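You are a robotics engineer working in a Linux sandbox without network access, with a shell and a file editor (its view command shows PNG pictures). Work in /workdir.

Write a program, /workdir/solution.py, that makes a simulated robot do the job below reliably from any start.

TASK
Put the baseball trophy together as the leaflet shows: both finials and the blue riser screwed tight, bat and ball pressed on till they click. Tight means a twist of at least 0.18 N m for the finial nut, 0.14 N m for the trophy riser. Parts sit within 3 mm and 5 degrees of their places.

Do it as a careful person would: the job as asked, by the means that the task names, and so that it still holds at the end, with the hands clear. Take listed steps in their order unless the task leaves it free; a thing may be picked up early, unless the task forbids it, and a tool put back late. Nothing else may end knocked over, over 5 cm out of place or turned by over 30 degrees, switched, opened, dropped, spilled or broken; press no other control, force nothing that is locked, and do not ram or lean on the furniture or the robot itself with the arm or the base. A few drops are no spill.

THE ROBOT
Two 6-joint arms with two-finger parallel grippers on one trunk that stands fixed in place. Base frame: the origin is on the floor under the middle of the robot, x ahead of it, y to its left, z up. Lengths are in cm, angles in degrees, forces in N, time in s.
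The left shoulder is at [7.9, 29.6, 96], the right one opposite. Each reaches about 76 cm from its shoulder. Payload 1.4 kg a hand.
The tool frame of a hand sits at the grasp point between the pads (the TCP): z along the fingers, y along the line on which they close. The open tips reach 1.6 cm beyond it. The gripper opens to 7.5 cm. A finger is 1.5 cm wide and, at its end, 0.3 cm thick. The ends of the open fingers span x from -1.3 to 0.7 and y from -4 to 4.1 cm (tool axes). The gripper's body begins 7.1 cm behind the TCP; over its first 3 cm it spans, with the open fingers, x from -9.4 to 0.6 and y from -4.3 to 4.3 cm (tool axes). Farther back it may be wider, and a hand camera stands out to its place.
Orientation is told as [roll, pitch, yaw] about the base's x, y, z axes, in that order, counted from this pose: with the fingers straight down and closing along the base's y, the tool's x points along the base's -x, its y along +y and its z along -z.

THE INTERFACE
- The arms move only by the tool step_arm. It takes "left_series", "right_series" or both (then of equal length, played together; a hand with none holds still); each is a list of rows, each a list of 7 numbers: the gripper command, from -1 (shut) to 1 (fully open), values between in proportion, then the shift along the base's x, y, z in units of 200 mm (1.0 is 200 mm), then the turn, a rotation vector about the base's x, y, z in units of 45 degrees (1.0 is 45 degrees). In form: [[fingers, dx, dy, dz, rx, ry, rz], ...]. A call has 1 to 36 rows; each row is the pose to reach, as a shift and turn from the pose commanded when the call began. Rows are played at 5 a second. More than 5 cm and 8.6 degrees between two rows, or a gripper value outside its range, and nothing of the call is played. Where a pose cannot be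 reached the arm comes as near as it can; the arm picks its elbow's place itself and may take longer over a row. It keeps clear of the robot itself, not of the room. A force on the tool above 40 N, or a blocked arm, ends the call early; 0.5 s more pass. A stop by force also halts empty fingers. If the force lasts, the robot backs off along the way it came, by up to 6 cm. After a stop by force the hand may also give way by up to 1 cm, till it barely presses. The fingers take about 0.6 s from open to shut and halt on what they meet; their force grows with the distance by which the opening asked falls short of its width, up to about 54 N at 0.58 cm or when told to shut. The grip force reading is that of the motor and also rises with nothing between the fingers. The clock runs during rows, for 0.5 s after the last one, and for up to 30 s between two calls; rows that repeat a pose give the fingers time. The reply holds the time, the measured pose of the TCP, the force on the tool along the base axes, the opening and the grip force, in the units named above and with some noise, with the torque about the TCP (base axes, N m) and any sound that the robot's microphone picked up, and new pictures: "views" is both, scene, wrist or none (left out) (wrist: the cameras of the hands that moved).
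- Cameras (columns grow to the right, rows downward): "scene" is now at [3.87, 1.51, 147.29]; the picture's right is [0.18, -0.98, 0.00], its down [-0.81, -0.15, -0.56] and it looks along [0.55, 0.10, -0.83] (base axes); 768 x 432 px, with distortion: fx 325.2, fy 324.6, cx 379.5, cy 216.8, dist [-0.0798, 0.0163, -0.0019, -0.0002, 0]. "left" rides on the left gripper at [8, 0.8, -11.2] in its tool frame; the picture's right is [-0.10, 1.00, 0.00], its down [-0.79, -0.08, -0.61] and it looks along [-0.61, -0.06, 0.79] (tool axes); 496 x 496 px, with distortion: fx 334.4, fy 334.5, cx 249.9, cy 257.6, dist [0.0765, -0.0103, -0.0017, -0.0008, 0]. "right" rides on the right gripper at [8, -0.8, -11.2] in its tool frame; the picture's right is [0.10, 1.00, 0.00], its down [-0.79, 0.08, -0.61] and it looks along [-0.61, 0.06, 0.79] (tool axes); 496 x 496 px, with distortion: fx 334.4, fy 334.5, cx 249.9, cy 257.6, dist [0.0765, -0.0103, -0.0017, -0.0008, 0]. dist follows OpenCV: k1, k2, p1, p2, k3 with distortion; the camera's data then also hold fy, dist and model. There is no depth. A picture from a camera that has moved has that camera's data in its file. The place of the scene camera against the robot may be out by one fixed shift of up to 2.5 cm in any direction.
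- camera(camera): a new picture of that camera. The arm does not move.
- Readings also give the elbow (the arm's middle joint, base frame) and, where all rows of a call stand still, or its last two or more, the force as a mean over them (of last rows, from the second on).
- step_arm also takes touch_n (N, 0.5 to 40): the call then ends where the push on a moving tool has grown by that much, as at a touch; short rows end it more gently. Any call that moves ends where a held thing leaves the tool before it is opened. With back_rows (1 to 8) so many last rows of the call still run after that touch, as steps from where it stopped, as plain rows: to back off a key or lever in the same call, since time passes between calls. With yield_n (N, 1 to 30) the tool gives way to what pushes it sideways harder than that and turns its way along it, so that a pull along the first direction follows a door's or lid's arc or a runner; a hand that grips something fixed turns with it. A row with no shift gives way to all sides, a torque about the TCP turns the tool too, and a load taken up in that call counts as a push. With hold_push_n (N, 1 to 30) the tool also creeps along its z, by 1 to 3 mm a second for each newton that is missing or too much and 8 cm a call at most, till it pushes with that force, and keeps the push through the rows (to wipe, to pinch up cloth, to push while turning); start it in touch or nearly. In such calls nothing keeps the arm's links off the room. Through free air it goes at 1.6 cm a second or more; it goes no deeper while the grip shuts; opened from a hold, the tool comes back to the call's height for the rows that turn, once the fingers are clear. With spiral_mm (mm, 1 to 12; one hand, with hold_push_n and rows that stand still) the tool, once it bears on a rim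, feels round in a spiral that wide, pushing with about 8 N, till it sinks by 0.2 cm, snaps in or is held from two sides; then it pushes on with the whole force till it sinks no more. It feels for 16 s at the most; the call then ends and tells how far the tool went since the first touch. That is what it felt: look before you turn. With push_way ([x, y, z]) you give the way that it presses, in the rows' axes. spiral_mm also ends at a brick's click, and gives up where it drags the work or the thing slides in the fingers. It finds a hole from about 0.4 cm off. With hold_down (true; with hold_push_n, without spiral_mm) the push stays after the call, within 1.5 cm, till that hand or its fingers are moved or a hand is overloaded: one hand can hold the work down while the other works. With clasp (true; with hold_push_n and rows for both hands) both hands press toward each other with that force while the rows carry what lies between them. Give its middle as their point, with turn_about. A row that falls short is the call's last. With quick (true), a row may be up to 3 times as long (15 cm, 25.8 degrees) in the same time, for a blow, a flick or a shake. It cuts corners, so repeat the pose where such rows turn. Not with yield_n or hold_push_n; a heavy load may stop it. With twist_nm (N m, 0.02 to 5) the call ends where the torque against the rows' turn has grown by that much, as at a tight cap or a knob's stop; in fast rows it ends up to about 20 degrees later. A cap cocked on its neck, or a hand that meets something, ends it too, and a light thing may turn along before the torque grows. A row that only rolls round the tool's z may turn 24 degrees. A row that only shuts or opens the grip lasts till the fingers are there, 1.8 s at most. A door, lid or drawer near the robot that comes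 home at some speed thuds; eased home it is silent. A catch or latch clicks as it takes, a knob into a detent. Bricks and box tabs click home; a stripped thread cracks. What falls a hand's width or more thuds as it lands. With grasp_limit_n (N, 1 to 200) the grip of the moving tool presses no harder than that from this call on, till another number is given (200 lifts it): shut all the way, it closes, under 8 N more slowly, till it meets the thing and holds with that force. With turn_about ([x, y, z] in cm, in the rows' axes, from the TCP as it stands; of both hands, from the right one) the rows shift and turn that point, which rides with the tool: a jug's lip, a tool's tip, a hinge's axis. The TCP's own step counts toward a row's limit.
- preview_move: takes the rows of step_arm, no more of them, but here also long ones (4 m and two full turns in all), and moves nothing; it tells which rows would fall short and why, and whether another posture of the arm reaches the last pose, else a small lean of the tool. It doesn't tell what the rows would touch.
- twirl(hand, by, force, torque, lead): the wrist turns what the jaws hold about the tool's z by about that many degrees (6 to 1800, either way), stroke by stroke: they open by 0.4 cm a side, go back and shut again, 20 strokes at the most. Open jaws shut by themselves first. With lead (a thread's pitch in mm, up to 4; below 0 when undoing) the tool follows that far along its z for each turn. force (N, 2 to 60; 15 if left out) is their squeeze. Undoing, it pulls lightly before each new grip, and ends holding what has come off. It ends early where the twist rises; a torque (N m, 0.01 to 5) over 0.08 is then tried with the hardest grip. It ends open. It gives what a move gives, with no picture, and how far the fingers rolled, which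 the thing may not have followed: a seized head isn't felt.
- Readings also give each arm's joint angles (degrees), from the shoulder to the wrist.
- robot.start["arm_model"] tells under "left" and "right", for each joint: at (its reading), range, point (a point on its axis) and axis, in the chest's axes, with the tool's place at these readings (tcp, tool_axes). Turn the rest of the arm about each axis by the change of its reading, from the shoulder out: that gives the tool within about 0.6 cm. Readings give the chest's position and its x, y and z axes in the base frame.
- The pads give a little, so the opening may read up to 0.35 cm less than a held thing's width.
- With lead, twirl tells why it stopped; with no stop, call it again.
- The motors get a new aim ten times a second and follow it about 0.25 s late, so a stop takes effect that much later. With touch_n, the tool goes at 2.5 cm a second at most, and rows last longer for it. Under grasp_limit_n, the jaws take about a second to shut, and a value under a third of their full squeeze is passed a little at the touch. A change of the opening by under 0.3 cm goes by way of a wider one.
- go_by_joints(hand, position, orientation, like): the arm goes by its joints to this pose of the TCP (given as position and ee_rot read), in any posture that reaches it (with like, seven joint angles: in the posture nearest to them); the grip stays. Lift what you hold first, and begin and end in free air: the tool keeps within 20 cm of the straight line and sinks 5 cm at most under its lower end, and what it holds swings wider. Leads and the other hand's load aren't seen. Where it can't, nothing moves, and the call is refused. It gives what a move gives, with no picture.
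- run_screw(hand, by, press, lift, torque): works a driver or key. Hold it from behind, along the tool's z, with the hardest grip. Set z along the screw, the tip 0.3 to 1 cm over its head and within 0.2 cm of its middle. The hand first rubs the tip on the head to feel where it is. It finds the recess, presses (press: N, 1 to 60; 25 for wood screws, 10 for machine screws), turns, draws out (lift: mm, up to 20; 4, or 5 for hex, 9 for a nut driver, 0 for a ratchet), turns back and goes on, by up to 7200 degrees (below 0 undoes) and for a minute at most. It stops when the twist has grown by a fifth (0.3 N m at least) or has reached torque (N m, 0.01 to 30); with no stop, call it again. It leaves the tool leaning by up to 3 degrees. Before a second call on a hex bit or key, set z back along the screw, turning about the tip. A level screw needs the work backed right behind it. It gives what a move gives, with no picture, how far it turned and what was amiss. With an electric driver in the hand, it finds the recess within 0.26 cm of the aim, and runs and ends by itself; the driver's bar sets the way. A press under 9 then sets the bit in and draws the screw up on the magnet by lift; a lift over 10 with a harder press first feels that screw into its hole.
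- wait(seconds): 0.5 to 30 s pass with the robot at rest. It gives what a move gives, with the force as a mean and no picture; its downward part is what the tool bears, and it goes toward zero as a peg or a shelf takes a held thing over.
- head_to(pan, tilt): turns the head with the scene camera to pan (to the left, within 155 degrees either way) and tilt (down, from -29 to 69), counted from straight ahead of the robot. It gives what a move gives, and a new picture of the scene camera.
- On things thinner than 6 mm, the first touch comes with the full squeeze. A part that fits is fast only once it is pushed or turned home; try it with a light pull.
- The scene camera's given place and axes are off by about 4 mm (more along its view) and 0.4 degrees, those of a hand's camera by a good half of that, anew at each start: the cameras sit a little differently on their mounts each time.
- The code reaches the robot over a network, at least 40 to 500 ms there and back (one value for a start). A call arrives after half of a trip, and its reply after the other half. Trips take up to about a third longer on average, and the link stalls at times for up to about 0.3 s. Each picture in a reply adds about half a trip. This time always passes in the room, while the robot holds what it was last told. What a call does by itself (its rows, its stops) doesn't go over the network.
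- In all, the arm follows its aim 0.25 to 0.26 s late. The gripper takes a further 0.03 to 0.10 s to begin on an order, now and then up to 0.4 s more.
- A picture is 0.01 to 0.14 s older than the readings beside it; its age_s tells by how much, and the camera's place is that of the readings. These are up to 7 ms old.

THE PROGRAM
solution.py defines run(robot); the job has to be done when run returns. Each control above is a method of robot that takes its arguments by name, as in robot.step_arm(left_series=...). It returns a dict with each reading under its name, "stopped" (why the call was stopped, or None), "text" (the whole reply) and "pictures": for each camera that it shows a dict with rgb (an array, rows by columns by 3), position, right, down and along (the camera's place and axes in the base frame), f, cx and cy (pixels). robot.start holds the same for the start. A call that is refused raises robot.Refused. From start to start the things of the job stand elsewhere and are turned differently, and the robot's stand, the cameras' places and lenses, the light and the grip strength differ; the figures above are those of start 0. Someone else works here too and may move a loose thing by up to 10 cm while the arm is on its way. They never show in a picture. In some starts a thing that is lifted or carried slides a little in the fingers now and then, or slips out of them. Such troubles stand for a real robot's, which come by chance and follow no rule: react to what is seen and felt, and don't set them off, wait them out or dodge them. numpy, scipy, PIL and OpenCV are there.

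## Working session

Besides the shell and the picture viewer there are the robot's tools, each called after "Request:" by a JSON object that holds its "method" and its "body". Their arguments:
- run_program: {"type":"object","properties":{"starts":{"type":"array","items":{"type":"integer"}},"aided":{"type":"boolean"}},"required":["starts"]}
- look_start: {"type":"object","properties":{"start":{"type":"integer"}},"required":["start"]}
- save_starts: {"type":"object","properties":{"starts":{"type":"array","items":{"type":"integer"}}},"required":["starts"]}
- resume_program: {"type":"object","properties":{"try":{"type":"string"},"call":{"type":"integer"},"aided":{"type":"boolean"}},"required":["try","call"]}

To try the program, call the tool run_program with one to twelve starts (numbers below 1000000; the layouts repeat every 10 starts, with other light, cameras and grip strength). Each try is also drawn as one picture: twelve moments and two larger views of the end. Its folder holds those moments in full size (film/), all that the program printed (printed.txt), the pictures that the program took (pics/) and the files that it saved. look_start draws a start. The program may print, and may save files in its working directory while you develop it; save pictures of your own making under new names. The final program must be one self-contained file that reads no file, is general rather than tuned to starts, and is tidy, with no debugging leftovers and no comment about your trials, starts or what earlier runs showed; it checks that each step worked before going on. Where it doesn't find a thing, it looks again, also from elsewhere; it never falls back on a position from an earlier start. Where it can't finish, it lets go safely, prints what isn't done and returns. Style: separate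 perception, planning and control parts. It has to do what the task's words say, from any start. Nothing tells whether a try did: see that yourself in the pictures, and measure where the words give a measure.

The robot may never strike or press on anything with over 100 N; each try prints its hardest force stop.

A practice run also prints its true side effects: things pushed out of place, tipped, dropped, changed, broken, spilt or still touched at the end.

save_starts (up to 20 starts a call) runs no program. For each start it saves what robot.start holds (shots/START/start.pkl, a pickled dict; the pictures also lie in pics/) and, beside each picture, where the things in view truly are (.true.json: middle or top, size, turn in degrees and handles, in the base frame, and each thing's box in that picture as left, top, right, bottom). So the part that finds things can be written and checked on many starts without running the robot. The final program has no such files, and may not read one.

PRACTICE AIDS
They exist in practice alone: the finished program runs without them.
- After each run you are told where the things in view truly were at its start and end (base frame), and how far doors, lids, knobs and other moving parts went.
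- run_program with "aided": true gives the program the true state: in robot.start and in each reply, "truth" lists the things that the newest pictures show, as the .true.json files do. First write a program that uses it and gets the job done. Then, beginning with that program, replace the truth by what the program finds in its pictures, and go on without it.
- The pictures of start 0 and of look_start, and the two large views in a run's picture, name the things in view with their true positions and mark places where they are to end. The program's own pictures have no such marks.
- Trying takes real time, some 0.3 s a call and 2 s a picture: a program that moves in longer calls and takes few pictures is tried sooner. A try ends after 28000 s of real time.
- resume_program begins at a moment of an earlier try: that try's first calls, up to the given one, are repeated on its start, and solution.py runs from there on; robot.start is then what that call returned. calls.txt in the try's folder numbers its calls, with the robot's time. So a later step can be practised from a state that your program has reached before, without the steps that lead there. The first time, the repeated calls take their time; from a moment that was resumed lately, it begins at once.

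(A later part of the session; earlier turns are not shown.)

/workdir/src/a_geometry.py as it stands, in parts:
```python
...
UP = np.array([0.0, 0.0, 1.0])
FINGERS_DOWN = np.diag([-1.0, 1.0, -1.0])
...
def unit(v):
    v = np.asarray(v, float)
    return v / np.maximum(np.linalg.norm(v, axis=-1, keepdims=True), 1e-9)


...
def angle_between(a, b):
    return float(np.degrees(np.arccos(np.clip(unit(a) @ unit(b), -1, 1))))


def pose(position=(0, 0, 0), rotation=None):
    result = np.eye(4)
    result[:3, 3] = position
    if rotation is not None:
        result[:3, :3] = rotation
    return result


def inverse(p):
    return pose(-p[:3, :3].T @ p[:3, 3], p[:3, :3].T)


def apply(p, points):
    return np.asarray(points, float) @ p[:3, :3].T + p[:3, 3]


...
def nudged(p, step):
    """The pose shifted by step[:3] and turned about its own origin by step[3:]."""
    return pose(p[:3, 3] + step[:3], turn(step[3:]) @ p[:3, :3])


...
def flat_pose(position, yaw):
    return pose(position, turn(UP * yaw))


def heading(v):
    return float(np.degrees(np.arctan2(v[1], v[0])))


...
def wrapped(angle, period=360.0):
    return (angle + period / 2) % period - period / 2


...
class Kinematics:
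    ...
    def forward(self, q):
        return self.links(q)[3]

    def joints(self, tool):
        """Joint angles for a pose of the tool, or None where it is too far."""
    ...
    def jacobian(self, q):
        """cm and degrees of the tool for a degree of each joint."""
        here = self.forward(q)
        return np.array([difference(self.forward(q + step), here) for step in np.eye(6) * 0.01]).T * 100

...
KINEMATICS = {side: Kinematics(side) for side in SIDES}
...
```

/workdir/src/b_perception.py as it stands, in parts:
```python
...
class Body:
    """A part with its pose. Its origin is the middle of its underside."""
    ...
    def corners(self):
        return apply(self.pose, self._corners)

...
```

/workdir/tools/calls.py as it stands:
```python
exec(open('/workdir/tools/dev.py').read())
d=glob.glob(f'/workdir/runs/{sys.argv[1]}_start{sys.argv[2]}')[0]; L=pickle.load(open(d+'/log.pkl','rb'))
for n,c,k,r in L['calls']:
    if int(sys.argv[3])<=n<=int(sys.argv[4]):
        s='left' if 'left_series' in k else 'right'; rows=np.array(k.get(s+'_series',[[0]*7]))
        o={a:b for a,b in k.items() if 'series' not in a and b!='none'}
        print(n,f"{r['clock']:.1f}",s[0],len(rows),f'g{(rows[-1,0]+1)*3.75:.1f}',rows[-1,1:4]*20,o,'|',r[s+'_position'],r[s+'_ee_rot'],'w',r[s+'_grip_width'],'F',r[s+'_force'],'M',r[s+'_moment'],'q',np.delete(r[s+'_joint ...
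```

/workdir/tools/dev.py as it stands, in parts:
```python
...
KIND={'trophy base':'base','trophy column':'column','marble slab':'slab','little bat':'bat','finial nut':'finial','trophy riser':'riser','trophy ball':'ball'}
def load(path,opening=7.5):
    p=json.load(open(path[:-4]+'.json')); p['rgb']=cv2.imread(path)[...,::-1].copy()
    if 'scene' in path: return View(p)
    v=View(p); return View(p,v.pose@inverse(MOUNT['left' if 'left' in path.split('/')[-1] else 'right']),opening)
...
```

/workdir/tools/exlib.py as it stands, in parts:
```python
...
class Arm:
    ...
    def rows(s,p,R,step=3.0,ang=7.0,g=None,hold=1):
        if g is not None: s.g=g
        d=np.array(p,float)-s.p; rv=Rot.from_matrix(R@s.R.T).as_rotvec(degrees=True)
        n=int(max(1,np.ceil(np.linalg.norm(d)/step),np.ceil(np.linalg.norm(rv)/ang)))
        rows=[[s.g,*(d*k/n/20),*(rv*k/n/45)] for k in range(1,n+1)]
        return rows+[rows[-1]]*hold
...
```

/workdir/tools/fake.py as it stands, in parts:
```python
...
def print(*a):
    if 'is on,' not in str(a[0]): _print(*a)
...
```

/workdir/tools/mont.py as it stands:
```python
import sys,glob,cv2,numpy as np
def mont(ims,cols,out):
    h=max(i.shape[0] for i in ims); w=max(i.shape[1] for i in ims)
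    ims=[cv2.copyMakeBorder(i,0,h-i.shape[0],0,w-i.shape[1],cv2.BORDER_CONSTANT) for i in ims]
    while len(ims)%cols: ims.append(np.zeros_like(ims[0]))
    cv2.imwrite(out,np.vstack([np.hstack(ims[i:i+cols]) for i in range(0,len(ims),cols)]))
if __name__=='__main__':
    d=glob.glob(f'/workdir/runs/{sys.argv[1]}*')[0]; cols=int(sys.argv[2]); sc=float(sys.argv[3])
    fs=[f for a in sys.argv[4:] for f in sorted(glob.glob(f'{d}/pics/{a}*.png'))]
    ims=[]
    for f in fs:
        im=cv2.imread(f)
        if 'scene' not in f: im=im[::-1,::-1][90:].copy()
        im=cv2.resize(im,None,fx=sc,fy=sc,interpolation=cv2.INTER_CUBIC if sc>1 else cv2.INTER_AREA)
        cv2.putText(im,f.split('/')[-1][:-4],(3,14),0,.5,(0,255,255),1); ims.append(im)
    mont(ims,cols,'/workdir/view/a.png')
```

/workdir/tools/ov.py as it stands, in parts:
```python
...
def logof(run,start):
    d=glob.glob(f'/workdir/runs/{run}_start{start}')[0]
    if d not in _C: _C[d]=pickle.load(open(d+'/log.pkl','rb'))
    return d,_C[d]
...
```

```bash
cd /workdir; for s in 31 32 34 35 36 37 39; do echo == $s; awk '/MOUNT/{k=$4} /MOUNT finial/{exit} /miss|pressed|slipped|TROUBLE|heard|MOUNT|stopped/' runs/023_start$s/trace.txt | sed 's/ true / /; s/  */ /g' | cut -d' ' -f2,4- | cut -c1-120 | awk '{printf "%s | ", $0} /pressed|slipped/{print ""}' | sed 's/miss//g' | cut -c1-700; done
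```

```text
== 31
18 MOUNT bat | 21  [-0.09 0.37 3.24] 0.7 [-0.14 0.42 3.3 ] tilt 1 | 23  [ 0.25 -0.38 2.44] 0.4 [ 0.21 -0.35 2.5 ] tilt 1 | 25  [ 0.07 -0.01 1.33] 0.3 [0. 0. 1.4] tilt 1 | 27 ! heard: snap F [-1.3, -1.4, 6.7] M [0.01, 0.07, 0.07] | 28 pressed True | 
40 MOUNT column | 43  [ 0.1 0.6 13.49] 0.3 [ 0.07 0.64 13.5 ] tilt 0 | 45  [ 0.19 -0.32 12.17] 0.2 [ 0.07 -0.35 12.1 ] tilt 0 | 47  [-0.02 -0.03 11.46] 0.3 [-0. 0. 11.4] tilt 0 | 49  [-0.01 0.02 3.25] 0.2 [0.07 0.07 3.2 ] tilt 1 | 51  [-0.07 -0.03 0.12] 0.4 [-0. 0. 0.] tilt 1 | 51 slipped on True | 
60 TROUBLE the right hand cannot reach there | 67 TROUBLE the right hand cannot reach there | 74 TROUBLE the right hand cannot reach there | 81 TROUBLE the right hand cannot reach there | 
== 32
34 TROUBLE the base can't be brought within reach | 50 TROUBLE the base can't be brought within reach | 134 MOUNT bat | 137  [-0.46 -0.56 3.28] 2.1 [-0.25 -0.68 3.5 ] tilt 1 | 139  [0.27 0.16 2.16] 1.4 [ 0.44 -0.07 2.6 ] tilt 1 | 141  [0.14 0.07 1.42] 0.8 [ 0.38 -0.15 1.9 ] tilt 2 | 143  [-0.14 -0.12 1.55] 1.3 [ 0.18 -0.26 1.9 ] tilt 3 | 145  [0.11 0.15 1.31] 1.2 [ 0.3 -0.1 1.7] tilt 2 | 153  [-0.28 -0.21 0.67] 2.0 [ 0.04 -0.28 0.8 ] tilt 3 | 153 pressed False | 
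155  [-0.38 -0.18 2.6 ] 0.8 [-0.01 -0.36 3. ] tilt 3 | 157  [ 0.14 -0.03 1.37] 0.4 [ 0.32 -0.24 1.9 ] tilt 2 | 159  [-0.17 0.01 1.48] 0.8 [ 0.16 -0.12 2. ] tilt 2 | 161  [-0. -0.14 1.5 ] 1.7 [ 0.32 -0.24 1.8 ] tilt 3 | 170  [-0.35 -0.02 0.34] 14.7 [0.96 0.29 0.2 ] tilt 17 | 170 pressed False | 
172  [-1.59 -1.66 1.87] 19.5 [-0.16 -1.24 1.7 ] tilt 20 | 174  [-0.19 -0.12 1.94] 1.6 [ 0.24 -0.18 1.9 ] tilt 1 | 176  [ 0.49 -0.04 1.47] 3.6 [ 0.58 -0.05 1.4 ] tilt 2 | 178  [0.15 0.07 1.11] 2.8 [-0.2 -0.1 1.2] tilt 2 | 180  [ 0.12 -0.03 1.45] 0.1 [-0.12 -0.16 1.6 ] tilt 1 | 181 ! stopped in row 3 (right hand): it sank and bears again, or is held from two sides; the commanded pose is now the m | 181 feel the right tool went since the first touch: [0.21, 0.08, -0.82] stopped in row 3 (right hand): it sank and bears | 184 pressed True | 
196 MOUNT column | 199  [ 0. -0.03 13.79] 0.1 [ 0. -0.01 13.8 ] tilt 1 | 201  [-0.03 0.06 12.25] 0.8 [ 0. -0.01 12.2 ] tilt 1 | 203  [-0.05 -0.1 11.32] 0.2 [-0.06 -0.09 11.3 ] tilt 1 | 205  [-0.01 -0.08 3.27] 0.3 [ 0. -0.01 3.2 ] tilt 1 | 207  [-0. -0.06 0.1 ] 0.6 [ 0. -0.01 0. ] tilt 1 | 207 slipped on True | 
235 MOUNT column | 238  [-0.06 0.08 13.46] 0.7 [-0.08 0.07 13.3 ] tilt 1 | 240  [ 0.06 -0.03 12.24] 0.7 [ 0.02 -0.13 12.2 ] tilt 0 | 242  [-0.03 0.01 11.18] 0.2 [-0. 0.01 11.1 ] tilt 1 | 244  [-0.04 0. 3.09] 0.4 [-0. 0.01 3. ] tilt 1 | 246  [-0.02 -0.05 0.08] 0.5 [-0. 0.01 0. ] tilt 1 | 246 slipped on True | 
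277 MOUNT slab | 280  [-0.53 0.22 5.69] 1.8 [-0.52 0.13 5.7 ] tilt 2 | 282  [ 0.18 -0.13 4.35] 0.8 [ 0.18 -0.26 4.4 ] tilt 1 | 284  [-0.04 0. 3.24] 0.3 [ 0.02 -0.14 3.2 ] tilt 1 | 286  [-0.1 0. 0.01] 0.9 [-0.14 -0.02 0.1 ] tilt 0 | 286 slipped on True | 
== 34
87 MOUNT bat | 90  [-0.07 0.48 4. ] 0.7 [-0.23 0.49 4.1 ] tilt 2 | 92  [ 0.19 -0.39 2.21] 0.3 [-0.06 -0.36 2.3 ] tilt 2 | 94  [-0.07 -0.07 1.46] 0.8 [-0.28 -0.01 1.5 ] tilt 2 | 97 ! heard: snap F [0.0, 0.0, 17.3] M [-0.06, 0.04, 0.04] | 98 pressed True | 
99 ! heard: pop F [0.9, -1.3, -2.5] M [0.07, -0.02, -0.02] | 112 MOUNT column | 115  [ 0.1 0.53 12.67] 1.7 [-0.02 0.63 12.7 ] tilt 2 | 117  [ 0.05 -0.57 12.37] 1.7 [-0.34 -0.45 12.7 ] tilt 1 | 119  [ 0. -0.04 11.52] 0.5 [-0.36 0.12 11.6 ] tilt 1 | 121  [-0.02 0.05 3.59] 1.0 [-0.07 0.13 3.6 ] tilt 0 | 123  [0.06 0.03 0.03] 0.3 [-0. 0.06 0. ] tilt 1 | 123 slipped on True | 
151 MOUNT column | 154  [-0.16 -0.06 13.5 ] 0.7 [-0.14 -0.07 13.5 ] tilt 0 | 156  [ 0.17 0.09 12.24] 0.7 [ 0.06 0.15 12.2 ] tilt 1 | 158  [-0.07 0.07 11.23] 0.4 [-0.22 0.14 11.1 ] tilt 1 | 160  [0.05 0.01 3.23] 0.4 [0.07 0.01 3.1 ] tilt 1 | 162  [-0.07 0.04 0.1 ] 0.5 [-0. 0.08 0. ] tilt 1 | 162 slipped on True | 
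206 MOUNT slab | 209  [-0.28 -0.27 5.3 ] 1.9 [-0.28 -0.15 5.3 ] tilt 2 | 211  [ 0.1 -0.39 4.21] 0.4 [ 0.08 -0.35 4.2 ] tilt 0 | 213  [0.03 0.03 3.35] 0.3 [-0. 0.14 3.3 ] tilt 0 | 215  [ 0. -0.07 0.06] 1.3 [-0. 0.14 0.1 ] tilt 2 | 215 slipped on True | 
== 35
13 TROUBLE the finial is not where it was seen | 51 MOUNT bat | 54  [-0.14 0.2 3.29] 1.0 [-0.25 0.16 3.3 ] tilt 0 | 56  [-0.03 -0.39 2.22] 0.9 [-0.13 -0.39 2.2 ] tilt 2 | 58  [0.14 0.01 1.37] 0.4 [ 0.08 -0.05 1.4 ] tilt 1 | 60  [0.02 0.1 1.33] 0.2 [-0.08 0.05 1.4 ] tilt 0 | 62 ! heard: snap F [6.2, 1.8, 6.2] M [-0.07, 0.1, -0.04] | 63 ! heard: pop F [-2.1, -0.7, -2.0] M [-0.02, -0.06, 0.02] | 63 pressed True | 
75 MOUNT column | 78  [ 0.13 0.07 13.29] 0.9 [ 0.11 0.1 13.2 ] tilt 1 | 80  [ 0.04 -0.01 12.23] 0.3 [-0.09 -0.01 12.2 ] tilt 0 | 82  [-0.01 0.01 11.3 ] 1.1 [-0.09 -0.01 11.3 ] tilt 0 | 84  [0.03 0.06 3.33] 1.2 [0.05 0.02 3.2 ] tilt 0 | 86  [-0.09 0.03 0.12] 0.5 [-0.03 0.07 0. ] tilt 1 | 86 slipped on True | 
98 MOUNT column | 101  [ 0.2 0.43 13.6 ] 0.5 [ 0.3 0.35 13.6 ] tilt 1 | 103  [-0.07 -0.41 12.1 ] 0.7 [-0.02 -0.51 12. ] tilt 1 | 105  [-0.09 0.03 11.25] 0.7 [ 0.03 -0.07 11.2 ] tilt 0 | 107  [ 0.04 -0.01 3.33] 0.3 [ 0.12 -0.12 3.2 ] tilt 1 | 109  [-0.11 -0.06 0.18] 0.4 [-0.02 -0.15 0. ] tilt 1 | 109 slipped on True | 
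144 MOUNT slab | 147  [0.68 0.59 6.44] 1.5 [0.6 0.56 5.9 ] tilt 0 | 149  [-0.52 -0.12 4.01] 1.8 [-0.47 -0.17 3.8 ] tilt 2 | 151  [ 0.13 -0.03 3.41] 0.3 [ 0.17 -0.11 3.1 ] tilt 0 | 153  [0.12 0.14 3.09] 0.7 [0.11 0.17 2.7 ] tilt 1 | 153 slipped on False | 
155  [-1.13 0.39 3.35] 2.8 [-1.17 0.4 2.9 ] tilt 2 | 157  [-0.41 0.4 3.76] 1.5 [-0.45 0.41 3.3 ] tilt 0 | 159  [-0.15 0.14 3.32] 0.7 [-0.17 0.11 2.8 ] tilt 1 | 161  [ 0.02 -0.02 3.22] 0.6 [0. 0. 2.8] tilt 1 | 163  [-0.08 -0.12 0.29] 0.9 [-0.11 -0.17 0.1 ] tilt 1 | 165  [-0.14 0.05 0.32] 0.5 [-0.05 -0.08 -0. ] tilt 0 | 165 slipped on True | 
== 36
47 MOUNT bat | 50  [-0.1 -0.3 3.54] 0.5 [-0.09 -0.11 3.6 ] tilt 2 | 52  [-0.07 -0.1 2.3 ] 0.6 [-0.01 0.1 2.3 ] tilt 2 | 54  [ 0.02 -0.02 1.38] 0.2 [0.09 0.11 1.4 ] tilt 1 | 56 ! heard: snap F [-3.9, 1.1, 8.8] M [-0.08, -0.02, -0.06] | 57 pressed True | 
69 MOUNT column | 72  [ 0.21 0.15 13.45] 0.4 [ 0.21 0.12 13.4 ] tilt 0 | 74  [-0.38 -0.49 12.09] 0.9 [-0.34 -0.43 12. ] tilt 0 | 76  [-0.09 0.13 11.97] 0.3 [-0.09 0.1 11.9 ] tilt 1 | 78  [-0.03 -0.05 11.36] 0.1 [ 0.02 0.01 11.3 ] tilt 0 | 80  [0.02 0.07 3.25] 0.2 [ 0.03 -0.09 3.2 ] tilt 1 | 82  [0.03 0.11 0.09] 0.6 [0.02 0.01 0. ] tilt 1 | 82 slipped on True | 
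94 MOUNT column | 97  [-0.26 -0.31 13.14] 0.1 [-0.2 -0.22 13.1 ] tilt 0 | 99  [ 0.43 0.12 12.19] 0.4 [ 0.46 0.24 12. ] tilt 0 | 101  [ 0.04 -0.09 11.28] 0.3 [ 0.08 0. 11.2 ] tilt 0 | 103  [0.01 0.05 3.3 ] 0.1 [-0.02 -0.01 3.2 ] tilt 1 | 105  [-0.05 0.09 0.09] 0.6 [-0.03 0.09 0. ] tilt 1 | 105 slipped on True | 
106 ! stopped in row 1 (left hand): the force on the tool passed its limit at 40 N (the readings are from after the stop | 118 MOUNT slab | 123  [-0.11 0.87 5.45] 1.7 [-0.09 1. 5.4 ] tilt 2 | 125  [0.1 0.17 4.54] 0.4 [0.17 0.32 4.5 ] tilt 0 | 127  [0.1 0. 3.26] 0.4 [0.09 0.11 3.2 ] tilt 0 | 129  [ 0.05 -0.02 0.08] 3.1 [0.09 0.11 0.1 ] tilt 3 | 129 slipped on True | 
== 37
96 MOUNT bat | 99  [0.2 0.18 3.34] 0.7 [0.27 0.42 3.4 ] tilt 1 | 101  [ 0.09 -0.26 2.24] 0.4 [0.2 0.01 2.3 ] tilt 2 | 103  [ 0.01 -0.02 1.56] 0.6 [0.09 0.21 1.6 ] tilt 2 | 106 ! stopped in row 5 (left hand): the force on the tool passed its limit at 40 N (the readings are from after the stop | 107 ! heard: pop F [0.3, -0.4, -2.6] M [0.02, -0.08, 0.0] | 107 pressed True | 
110 TROUBLE the bat is not on its seat | 152 MOUNT bat | 155  [0.08 0.39 3.34] 0.6 [0.16 0.61 3.4 ] tilt 2 | 157  [-0.23 -0.58 2.51] 0.6 [-0.08 -0.31 2.6 ] tilt 2 | 159  [0.15 0.07 2.04] 0.4 [0.28 0.32 2.1 ] tilt 2 | 161  [0.26 0.15 1.4 ] 0.3 [0.39 0.23 1.4 ] tilt 1 | 163  [-0.06 -0.2 1.38] 0.2 [ 0.01 -0.1 1.4 ] tilt 1 | 165  [-0.07 0.01 1.38] 0.3 [-0.01 0.1 1.4 ] tilt 1 | 167 ! heard: snap F [-0.4, 0.3, 11.8] M [-0.01, 0.18, 0.04] | 168 pressed True | 
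181 MOUNT column | 184  [-0.37 0.28 12.73] 0.4 [-0.31 0.28 12.7 ] tilt 0 | 186  [-0.04 -0.2 12.3 ] 0.6 [ 0.03 -0.19 12.3 ] tilt 0 | 188  [-0.02 0.12 11.24] 0.2 [ 0.01 0.11 11.2 ] tilt 1 | 190  [0.07 0.18 3.36] 0.8 [ 0.12 -0.09 3.3 ] tilt 1 | 192  [0.1 0.02 0.06] 0.2 [ 0.12 -0.09 -0. ] tilt 1 | 192 slipped on True | 
205 MOUNT column | 208  [ 0.09 -0.05 13.24] 0.3 [ 0.09 0. 13.2 ] tilt 1 | 210  [ 0.15 -0.02 11.78] 0.3 [ 0.19 0.01 11.7 ] tilt 0 | 212  [ 0.17 -0.09 11.64] 0.1 [ 0.19 -0.09 11.5 ] tilt 1 | 214  [ 0.03 0.13 11.26] 0.1 [ 0.07 0.2 11.3 ] tilt 1 | 216  [-0.04 0.08 3.28] 0.2 [-0.01 -0.01 3.2 ] tilt 1 | 218  [-0.06 0.07 0.09] 0.3 [-0.01 -0.01 0. ] tilt 1 | 218 slipped on True | 
219 ! stopped in row 1 (left hand): the force on the tool passed its limit at 40 N (the readings are from after the stop | 233 MOUNT slab | 238  [-0.09 0.73 3.14] 4.0 [-0.05 0.7 3.1 ] tilt 4 | 240  [-0.03 0.02 4.49] 1.2 [0.09 0.11 4.5 ] tilt 1 | 242  [-0.06 0.01 3.43] 0.2 [-0.01 0.1 3.4 ] tilt 0 | 244  [ 0.01 -0.01 0.14] 2.6 [0.09 0.11 0.1 ] tilt 3 | 244 slipped on True | 
== 39
75 MOUNT bat | 78  [-0.65 0.19 3.85] 0.3 [-0.6 0.4 3.9] tilt 2 | 80  [ 0.22 -0.31 2.24] 0.7 [ 0.2 -0.1 2.3] tilt 2 | 82  [0.12 0.14 1.26] 0.1 [0.1 0.3 1.3] tilt 1 | 84  [-0.03 -0.01 1.46] 0.1 [-0. 0.1 1.5] tilt 1 | 86 ! heard: snap F [0.8, 1.3, 11.4] M [0.0, 0.08, -0.09] | 87 pressed True | 
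99 MOUNT column | 102  [-0.16 0.11 13.13] 0.4 [-0.2 0.1 13.1] tilt 1 | 104  [ 0.04 -0.05 12.29] 0.5 [ 0. 0. 12.3] tilt 0 | 106  [ 0.07 -0.06 11.37] 0.4 [ 0. -0.1 11.4] tilt 1 | 108  [0.03 0.09 3.32] 0.2 [ 0. -0. 3.3] tilt 1 | 110  [0.04 0.15 0.11] 0.6 [0. 0. 0.] tilt 1 | 110 slipped on True | 
123 MOUNT column | 126  [-0.13 0.24 13.56] 0.5 [-0.2 0.3 13.5] tilt 0 | 128  [ 0.38 -0.21 12.06] 0.3 [ 0.3 -0.2 12. ] tilt 0 | 130  [-0.07 -0.07 11.16] 0.3 [-0.1 -0.1 11.1] tilt 1 | 132  [0.05 0.07 3.05] 0.9 [ 0. -0. 3.] tilt 2 | 134  [0.04 0.05 0.09] 0.7 [ 0. -0. 0.] tilt 1 | 134 slipped on True | 
148 MOUNT slab | 153  [0.73 0.7 5.34] 2.7 [0.7 0.7 5.3] tilt 2 | 155  [-0.11 0.12 4.49] 0.8 [-0.1 0.2 4.5] tilt 1 | 157  [-0.01 -0.04 3.36] 0.3 [0. 0. 3.3] tilt 0 | 159  [-0.01 -0.01 0.08] 2.4 [-0.1 0.1 0.1] tilt 2 | 159 slipped on True | 
```

```bash
cd /workdir; c(){ echo "-- $1"; python3 tools/calls.py 023 $1 $2 $3 | cut -c1-250; }; c 34 94 100; c 35 60 65; c 37 103 108; c 36 104 107; c 37 217 220; c 34 271 274
```

```text
-- 34
94 247.4 r 1 g0.0 [0. 0. 0.] {'views': 'wrist'} | [37.51, -11.92, 85.05] [-2.7, -26.5, 36.1] w 1.21 F [0.3, -0.9, 2.2] M [-0.03, 0.06, 0.03] q [ 30.5  13.1 122.2  18.   90.2  -4.9] 
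95 249.6 r 7 g0.0 [ 0.03  0.17 -1.28] {} | [37.49, -11.77, 84.33] [-3.2, -25.9, 35.9] w 1.21 F [-1.1, -3.1, 7.3] M [-0.04, 0.16, 0.09] q [ 31.1  14.5 122.3  17.2  91.1  -4.3] 
96 251.2 r 5 g0.0 [-2.82 -1.9  -2.47] {} | [37.41, -11.81, 84.18] [-3.0, -25.7, 36.1] w 1.21 F [-2.6, -1.8, 17.1] M [-0.01, 0.08, -0.07] q [ 31.   14.6 122.4  17.1  90.8  -4.6] 
97 252.8 r 5 g0.0 [-2.19 -1.2  -1.42] {} | [37.46, -11.75, 83.29] [-2.7, -25.4, 35.9] w 1.2 F [0.0, 0.0, 17.3] M [-0.06, 0.04, 0.04] q [ 31.   16.1 122.7  15.7  90.6  -4.4] 
98 254.5 r 5 g0.0 [5.6  3.33 5.54] {} | [37.78, -11.57, 83.63] [-3.4, -26.2, 36.3] w 1.2 F [1.5, -0.2, -6.0] M [0.1, -0.1, 0.03] q [ 31.2  15.9 122.4  15.3  91.1  -4.6] 
99 255.7 r 2 g2.9 [0. 0. 0.] {} | [37.47, -11.76, 83.54] [-3.3, -25.3, 36.3] w 2.81 F [0.9, -1.3, -2.5] M [0.07, -0.02, -0.02] q [ 31.2  15.8 122.4  16.3  91.1  -4.6] 
100 257.1 r 4 g2.9 [0.   0.05 3.52] {} | [37.39, -11.72, 86.84] [-3.6, -25.0, 36.7] w 2.81 F [0.6, -1.0, -2.3] M [0.08, -0.06, -0.03] q [ 31.4  12.1 118.5  24.2  91.4  -4.8] 
-- 35
60 174.1 r 1 g0.0 [0. 0. 0.] {'views': 'wrist'} | [36.99, -12.36, 84.88] [4.4, -16.3, 28.7] w 1.22 F [1.0, -1.4, 1.2] M [0.02, 0.06, 0.06] q [ 27.6  19.6 111.9  32.3  85.3  -1. ] 
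61 176.4 r 6 g0.0 [ 0.24 -0.58 -1.15] {} | [37.11, -12.6, 83.66] [4.0, -16.4, 28.4] w 1.22 F [0.6, 0.6, 2.0] M [0.04, 0.07, -0.03] q [ 27.3  20.7 113.4  29.5  85.7  -1.1] 
62 178.3 r 5 g0.0 [-2.75 -0.61 -0.82] {} | [36.93, -12.46, 83.48] [4.2, -16.6, 28.8] w 1.22 F [6.2, 1.8, 6.2] M [-0.07, 0.1, -0.04] q [ 27.6  20.6 114.1  28.7  85.5  -1.1] 
63 179.9 r 4 g0.0 [3.2  1.41 2.74] {} | [37.11, -12.45, 83.75] [4.3, -16.7, 28.4] w 1.22 F [-2.1, -0.7, -2.0] M [-0.02, -0.06, 0.02] q [ 27.4  20.5 113.6  29.2  85.4  -0.9] 
64 181.3 r 2 g2.9 [0. 0. 0.] {} | [37.06, -12.46, 83.82] [4.3, -16.6, 28.4] w 2.83 F [-0.1, -0.3, -1.8] M [-0.02, -0.08, 0.07] q [ 27.5  20.5 113.4  29.6  85.4  -0.9] 
65 182.8 r 4 g2.9 [ 0.04 -0.01  3.7 ] {} | [36.97, -12.52, 87.23] [4.4, -16.7, 28.0] w 2.83 F [-0.5, 0.1, -2.9] M [-0.01, -0.08, 0.04] q [ 27.4  16.8 109.8  36.7  85.4  -0.6] 
-- 37
103 293.2 l 1 g0.0 [0. 0. 0.] {'views': 'wrist'} | [45.06, 18.37, 84.58] [-2.8, -18.4, -3.2] w 1.17 F [0.8, 0.4, 2.5] M [-0.01, 0.07, -0.06] q [ 15.8  27.8 100.9  32.7  91.3  12. ] 
104 296.0 l 7 g0.0 [ 0.01  0.16 -1.39] {} | [44.98, 18.48, 83.74] [-2.8, -17.9, -3.6] w 1.17 F [-3.1, -0.2, 5.6] M [0.09, 0.09, 0.08] q [ 15.6  28.7 101.4  31.7  91.   11.4] 
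105 298.0 l 5 g0.0 [-1.45 -0.11 -1.85] {} | [44.91, 18.23, 83.59] [-2.7, -17.6, -4.3] w 1.17 F [-4.5, 1.9, 11.9] M [0.07, 0.04, 0.02] q [ 16.   29.1 101.1  32.   90.9  11.1] 
106 300.1 l 5 g0.0 [-2.85  1.15 -2.26] {} | [45.24, 18.43, 82.78] [-2.5, -17.9, -3.8] w 1.14 F [0.2, -0.6, 2.9] M [0.09, 0.08, -0.03] q [ 15.7  30.2 101.5  30.2  91.1  11.3] stopped in row 5 (left hand): the force on the too
107 301.8 l 4 g0.0 [ 0.62 -0.27  2.67] {} | [45.22, 18.38, 83.64] [-2.7, -18.2, -3.9] w 1.14 F [0.3, -0.4, -2.6] M [0.02, -0.08, 0.0] q [ 15.7  29.1 101.2  31.3  91.1  11.3] 
108 303.3 l 2 g2.9 [0. 0. 0.] {} | [44.92, 18.46, 83.73] [-2.5, -17.6, -3.9] w 2.83 F [-0.6, -0.7, -2.8] M [0.03, -0.06, 0.02] q [ 15.7  28.9 101.1  32.2  91.1  11.3] 
-- 36
104 250.5 l 9 g0.0 [-0.5   0.16 -4.95] {} | [44.35, 18.21, 82.51] [0.1, -13.2, -27.1] w 3.15 F [-0.8, 0.2, 13.3] M [-0.02, -0.07, -0.01] q [17.3 32.9 97.2 36.8 87.9 -9.6] 
105 251.3 l 1 g0.0 [0. 0. 0.] {'views': 'wrist'} | [44.35, 18.18, 82.51] [0.1, -13.2, -27.1] w 3.15 F [-0.2, 0.9, 11.5] M [-0.09, -0.09, -0.09] q [17.3 32.9 97.2 36.8 87.9 -9.5] 
106 252.4 l 2 g4.7 [0. 0. 0.] {} | [44.27, 18.18, 81.18] [0.1, -12.8, -27.2] w 4.69 F [0.4, -0.5, 2.7] M [-0.06, -0.11, -0.03] q [17.3 34.5 98.2 34.8 87.9 -9.6] stopped in row 1 (left hand): the force on the too
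107 254.2 l 6 g4.7 [ 0.86 -0.26  7.41] {} | [44.66, 18.11, 86.97] [0.2, -13.6, -27.2] w 4.69 F [0.2, -0.1, -3.3] M [0.0, -0.04, 0.01] q [17.3 29.5 91.7 45.3 87.9 -9.6] 
-- 37
217 612.6 l 9 g0.0 [-0.4   0.26 -5.02] {} | [44.75, 12.6, 82.7] [-2.4, -16.1, -27.2] w 3.1 F [-3.2, 2.7, 11.1] M [-0.09, -0.08, -0.05] q [23.2 35.2 93.4 35.5 86.5 -3.8] 
218 613.8 l 1 g0.0 [0. 0. 0.] {'views': 'wrist'} | [44.75, 12.59, 82.7] [-2.5, -16.1, -27.0] w 3.1 F [-3.8, 2.3, 10.8] M [-0.11, -0.1, -0.04] q [23.2 35.2 93.4 35.5 86.5 -3.7] 
219 615.6 l 2 g4.7 [0. 0. 0.] {} | [44.88, 12.51, 81.53] [-2.4, -15.8, -27.1] w 4.66 F [-0.7, 0.1, 2.1] M [-0.07, -0.1, -0.02] q [23.3 36.8 93.6 34.  86.5 -3.7] stopped in row 1 (left hand): the force on the too
220 617.7 l 6 g4.7 [ 0.81 -0.34  7.61] {} | [45.18, 12.41, 87.33] [-2.3, -16.8, -27.2] w 4.66 F [0.3, 0.4, -3.0] M [-0.05, -0.04, -0.02] q [23.2 32.  87.4 44.  86.5 -3.8] 
-- 34
271 695.6 r 10 g0.0 [ 0.03  0.72 -3.46] {} | [50.72, -17.98, 76.13] [-3.5, -15.8, 16.6] w 2.5 F [0.4, -0.5, 4.9] M [0.06, 0.05, 0.07] q [16.3 49.7 84.1 30.3 93.4 -0.3] 
272 696.9 r 3 g0.0 [-0.02 -0.01 -0.61] {} | [50.73, -17.97, 76.09] [-3.5, -15.9, 16.6] w 2.5 F [-1.2, -0.9, 7.1] M [0.02, 0.02, 0.08] q [16.3 49.8 84.1 30.2 93.4 -0.3] 
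273 697.8 r 2 g4.2 [0. 0. 0.] {} | [50.83, -18.06, 75.96] [-3.6, -16.0, 16.5] w 4.28 F [-0.2, -1.6, 2.9] M [0.1, 0.0, 0.04] q [16.2 50.  84.1 29.9 93.5 -0.3] stopped in row 1 (right hand): the force on the to
274 699.4 r 5 g4.2 [1.28 0.38 7.24] {} | [51.41, -17.94, 81.03] [-3.6, -16.9, 16.5] w 4.28 F [-0.1, 0.3, -2.4] M [0.0, -0.07, 0.0] q [16.1 45.3 80.2 37.6 93.5 -0.4] 
```

```bash
cd /workdir; python3 tools/ov.py 023 3 1.25 32:145 32:161 32:170 34:119 35:161 37:103
```

```text
(no output)
```

View /workdir/view/a.png

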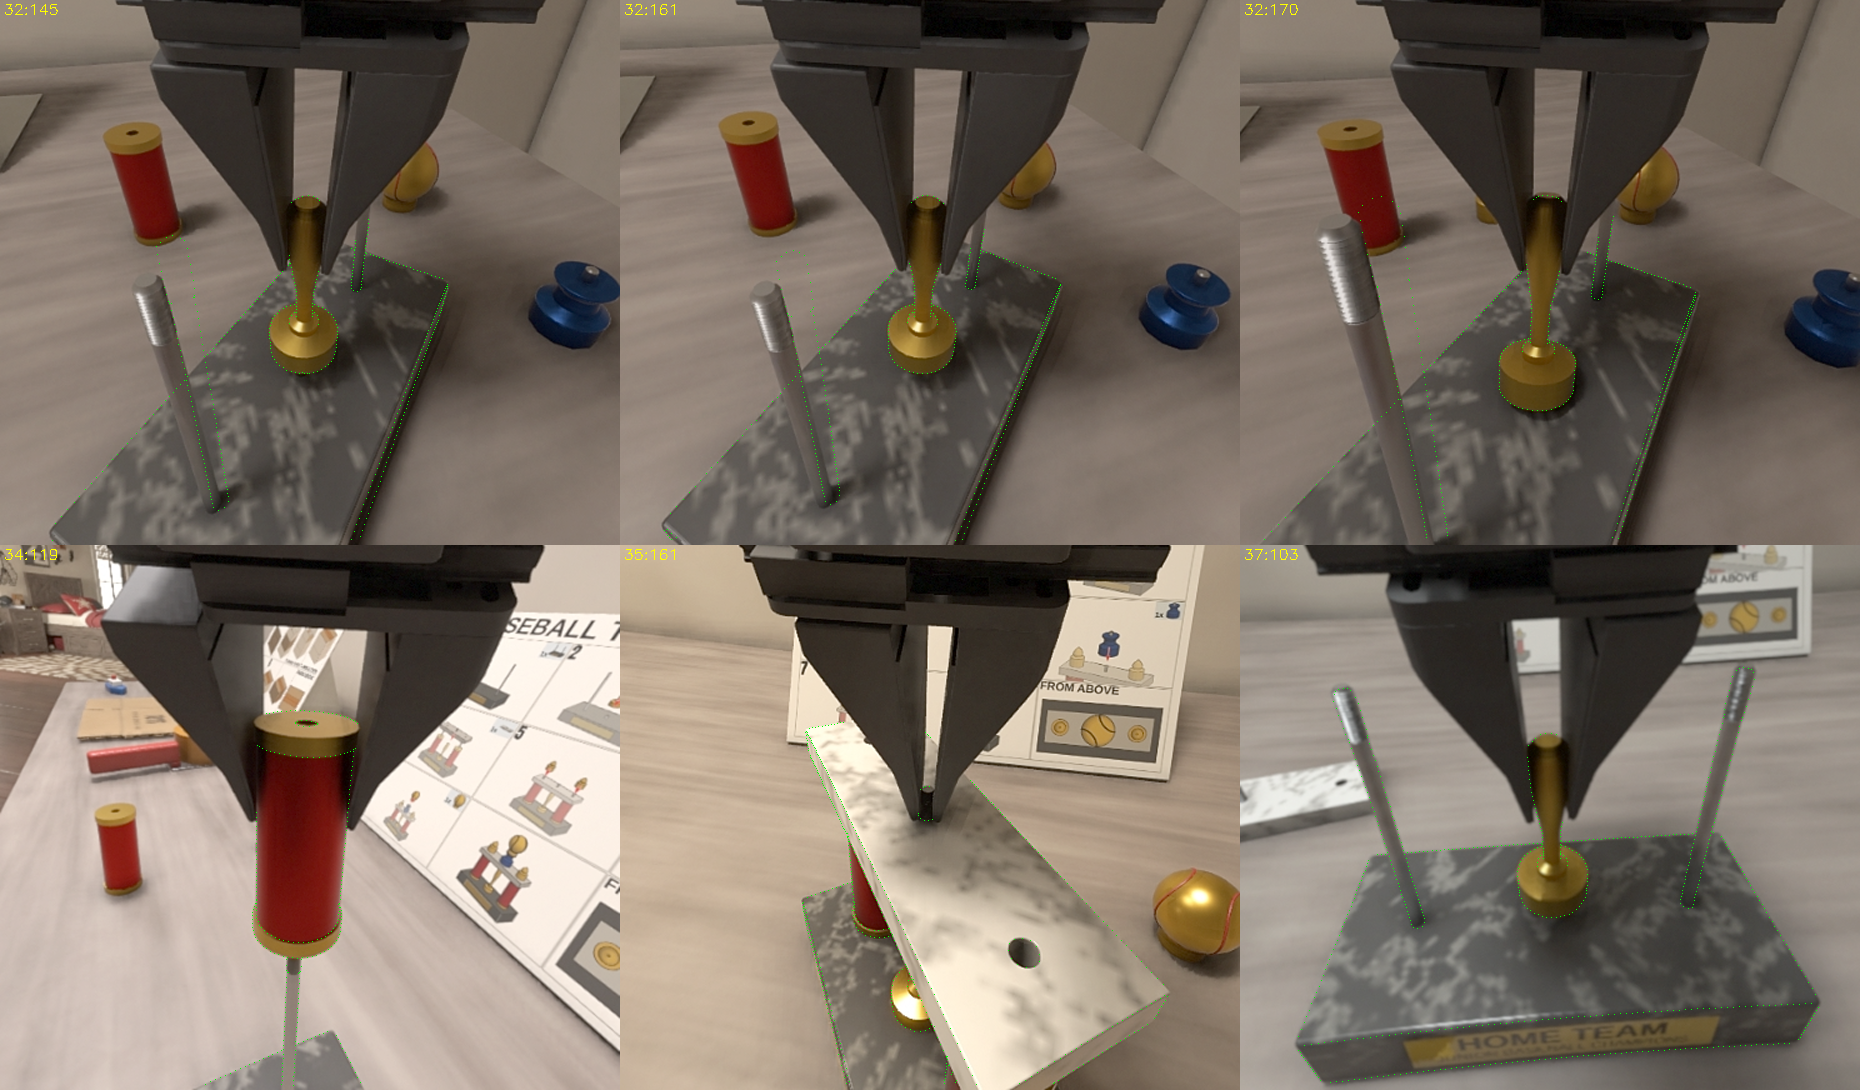

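```bash
cd /workdir; cat > tools/bias.py <<'EOF'
exec(open('/workdir/tools/ov.py').read().split("if __name__")[0])
def cases(runs):
    for run in runs:
      for dd in sorted(glob.glob(f'/workdir/runs/{run}_start*')):
        if not os.path.exists(dd+'/log.pkl'): continue
        s=dd.split('start')[-1]; d,L=logof(run,s)
        for e in L['log']:
            if e['what']=='sight' and e['part'] and e['truth']:
                k,p=e['part'][0]; B=e['trophy'][0][1]
                tb=[t for t in e['truth'] if t['name']=='trophy base']; tp=[t for t in e['truth'] if KIND[t['name']]==k]
                if not tb or not tp: continue
                tb=tb[0]; yaw=heading(B[:,0]); yaw+=wrapped(tb['yaw']-yaw,180); TB=flat_pose([*tb['centre'][:2],74],yaw)
                mid=apply(inverse(B)@p,UP*(Body(k,pose()).corners()[:,2].max()/2))
                tp=min(tp,key=lambda t:np.linalg.norm(apply(inverse(TB),t['centre'])-mid))
                yield run,s,d,e,k,apply(inverse(TB),tp['centre']),tp['tilt']
def split(e,k,cam,part,true):
    B=e['trophy'][0][1]; mid=apply(inverse(B)@part,UP*(Body(k,pose()).corners()[:,2].max()/2)); eye=apply(inverse(B),cam[:3,3])
    ray=unit(mid-eye); side=unit(np.cross(UP,ray)); fwd=np.cross(side,UP); err=mid-true
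    return np.array([err@fwd,err@side,err[2],err@ray,err@np.cross(ray,side)])
import os
if 'bias.py' in sys.argv[0]:
    R={}
    for run,s,d,e,k,true,tilt in cases(sys.argv[1:]):
        R.setdefault((k,s),[]).append(np.r_[split(e,k,e['pose'],e['part'][0][1],true),tilt,angle_between(e['part'][0][1][:3,2],UP),angle_between(-(e['pose']@inverse(e['mount']))[:3,2],UP)])
    print('fwd side z ray perp truetilt meastilt lean')
    for key in sorted(R): a=np.array(R[key]); print(key,len(a),np.median(a,0),'sd',a.std(0)[:3])
EOF
timeout 200 python3 tools/bias.py 023; cat > tools/lead.py <<'EOF'
exec(open('/workdir/tools/dev.py').read())
X=[];Y=[]
for dd in sorted(glob.glob('/workdir/runs/023_start*')):
    L=pickle.load(open(dd+'/log.pkl','rb')); st={}
    C=L['calls']
    for (n0,c0,k0,r0),(n,c,k,r) in zip(C,C[1:]):
        if c!='step_arm' or r['stopped'] or 'spiral_mm' in k or 'out of reach' in r['text']: continue
        s='left' if 'left_series' in k else 'right'; rows=np.array(k[s+'_series']); K=KINEMATICS[s]
        def T(r): return pose(r[s+'_position'],Rotation.from_euler('xyz',r[s+'_ee_rot'],degrees=True).as_matrix()@FINGERS_DOWN)
        def lead(r):
            q=K.joints(T(r)); J=K.jacobian(q)
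            return q,-np.degrees((np.degrees(J[:3].T@r[s+'_force'])+100*J[3:].T@r[s+'_moment'])/(np.array([80,80,80,10,10,10])*100))
        if K.joints(T(r0)) is None or K.joints(T(r)) is None: continue
        q0,l0=lead(r0); q1,l1=lead(r)
        qc=K.joints(nudged(K.forward(q0+l0),np.r_[rows[-1,1:4]*20,rows[-1,4:]*45]))
        if qc is None or np.abs(q1-q0).max()>6 or not rows[-1,1:].any(): continue
        X.append(l1-l0); Y.append(qc-q1-l0)
X=np.array(X);Y=np.array(Y); print(len(X))
for j in range(6):
    a=(X[:,j]@Y[:,j])/(X[:,j]@X[:,j]); print(j,'slope %.2f'%a,'rms x %.2f'%X[:,j].std(),'resid %.2f'%np.std(Y[:,j]-X[:,j]), 'med %.2f'%np.median(abs(Y[:,j]-X[:,j])))
EOF
timeout 200 python3 tools/lead.py
```

```text
fwd side z ray perp truetilt meastilt lean
('bat', '31') 3 [ 0.02 -0.03 -0.06  0.05 -0.03  1.    0.44 16.82] sd [0.03 0.   0.01]
('bat', '32') 16 [-0.15  0.26 -0.26  0.13 -0.32  2.    1.5  17.86] sd [0.19 0.1  0.2 ]
('bat', '34') 3 [ 0.17 -0.03 -0.09  0.16  0.07  2.    0.72 25.47] sd [0.06 0.03 0.03]
('bat', '35') 4 [ 0.08  0.03 -0.02  0.09  0.03  0.5   0.65 17.74] sd [0.05 0.02 0.03]
('bat', '36') 3 [ 0.16 -0.05 -0.02  0.12  0.07  2.    0.48 17.43] sd [0.03 0.02 0.03]
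('bat', '37') 9 [ 0.21 -0.07 -0.06  0.2   0.1   2.    0.4  17.1 ] sd [0.07 0.02 0.03]
('bat', '39') 4 [ 0.16  0.03 -0.05  0.15  0.07  1.5   0.22 17.7 ] sd [0.03 0.03 0.01]
('column', '31') 5 [-0.04 -0.03  0.06 -0.06  0.02  0.    0.26 15.04] sd [0.06 0.04 0.04]
('column', '32') 10 [-0.01  0.    0.08 -0.05  0.05  1.    0.42 14.61] sd [0.04 0.02 0.04]
('column', '34') 10 [ 0.12 -0.01  0.02  0.06  0.09  1.    0.58 26.7 ] sd [0.15 0.03 0.13]
('column', '35') 10 [-0.06  0.05  0.09 -0.12  0.06  1.    0.59 19.16] sd [0.09 0.05 0.06]
('column', '36') 11 [ 0.01 -0.01  0.08 -0.06  0.07  0.    0.32 15.34] sd [0.08 0.02 0.04]
('column', '37') 11 [-0.03 -0.03  0.06 -0.05  0.02  1.    0.29 15.39] sd [0.08 0.03 0.04]
('column', '39') 10 [-0.04  0.02  0.06 -0.07  0.    1.    0.45 15.03] sd [0.03 0.05 0.04]
('finial', '32') 5 [ 0.06 -0.04  0.09  0.02  0.08  3.    0.86 27.87] sd [0.11 0.04 0.03]
('finial', '34') 4 [ 0.04 -0.24  0.22 -0.1   0.21  2.    0.26 14.32] sd [0.02 0.04 0.04]
('finial', '35') 11 [-0.16 -0.04  0.2  -0.25  0.05  2.    0.49 13.5 ] sd [0.04 0.02 0.03]
('finial', '36') 14 [-0.06  0.13  0.16 -0.13  0.09  2.5   0.51 15.01] sd [0.04 0.09 0.07]
('finial', '37') 5 [-0.06  0.07 -0.02 -0.04 -0.06  2.    1.03 14.34] sd [0.04 0.05 0.03]
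('finial', '39') 18 [-0.03  0.13  0.17 -0.11  0.12  2.5   1.02 14.92] sd [0.04 0.04 0.07]
('slab', '32') 4 [ 0.1   0.07 -0.03  0.08  0.05  1.    0.64 16.28] sd [0.03 0.05 0.05]
('slab', '34') 4 [ 0.1   0.02  0.01  0.06  0.08  1.    0.79 17.16] sd [0.05 0.01 0.03]
('slab', '35') 10 [ 0.01  0.03  0.41 -0.26  0.32  1.    0.7  17.37] sd [0.07 0.03 0.11]
('slab', '36') 4 [ 0.12 -0.02  0.04  0.07  0.12  1.    1.04 16.31] sd [0.04 0.02 0.03]
('slab', '37') 4 [ 0.07 -0.06  0.03  0.04  0.07  2.    1.87 16.49] sd [0.01 0.03 0.02]
('slab', '39') 4 [ 0.04  0.02  0.02  0.02  0.04  1.5   1.39 24.15] sd [0.01 0.04 0.03]
1146
0 slope 1.07 rms x 0.53 resid 0.32 med 0.20
1 slope 0.99 rms x 1.08 resid 1.08 med 0.54
2 slope 0.85 rms x 1.06 resid 0.67 med 0.36
3 slope 0.43 rms x 6.03 resid 4.22 med 1.58
4 slope 0.49 rms x 1.64 resid 1.13 med 0.66
5 slope 0.81 rms x 0.87 resid 0.48 med 0.28
```

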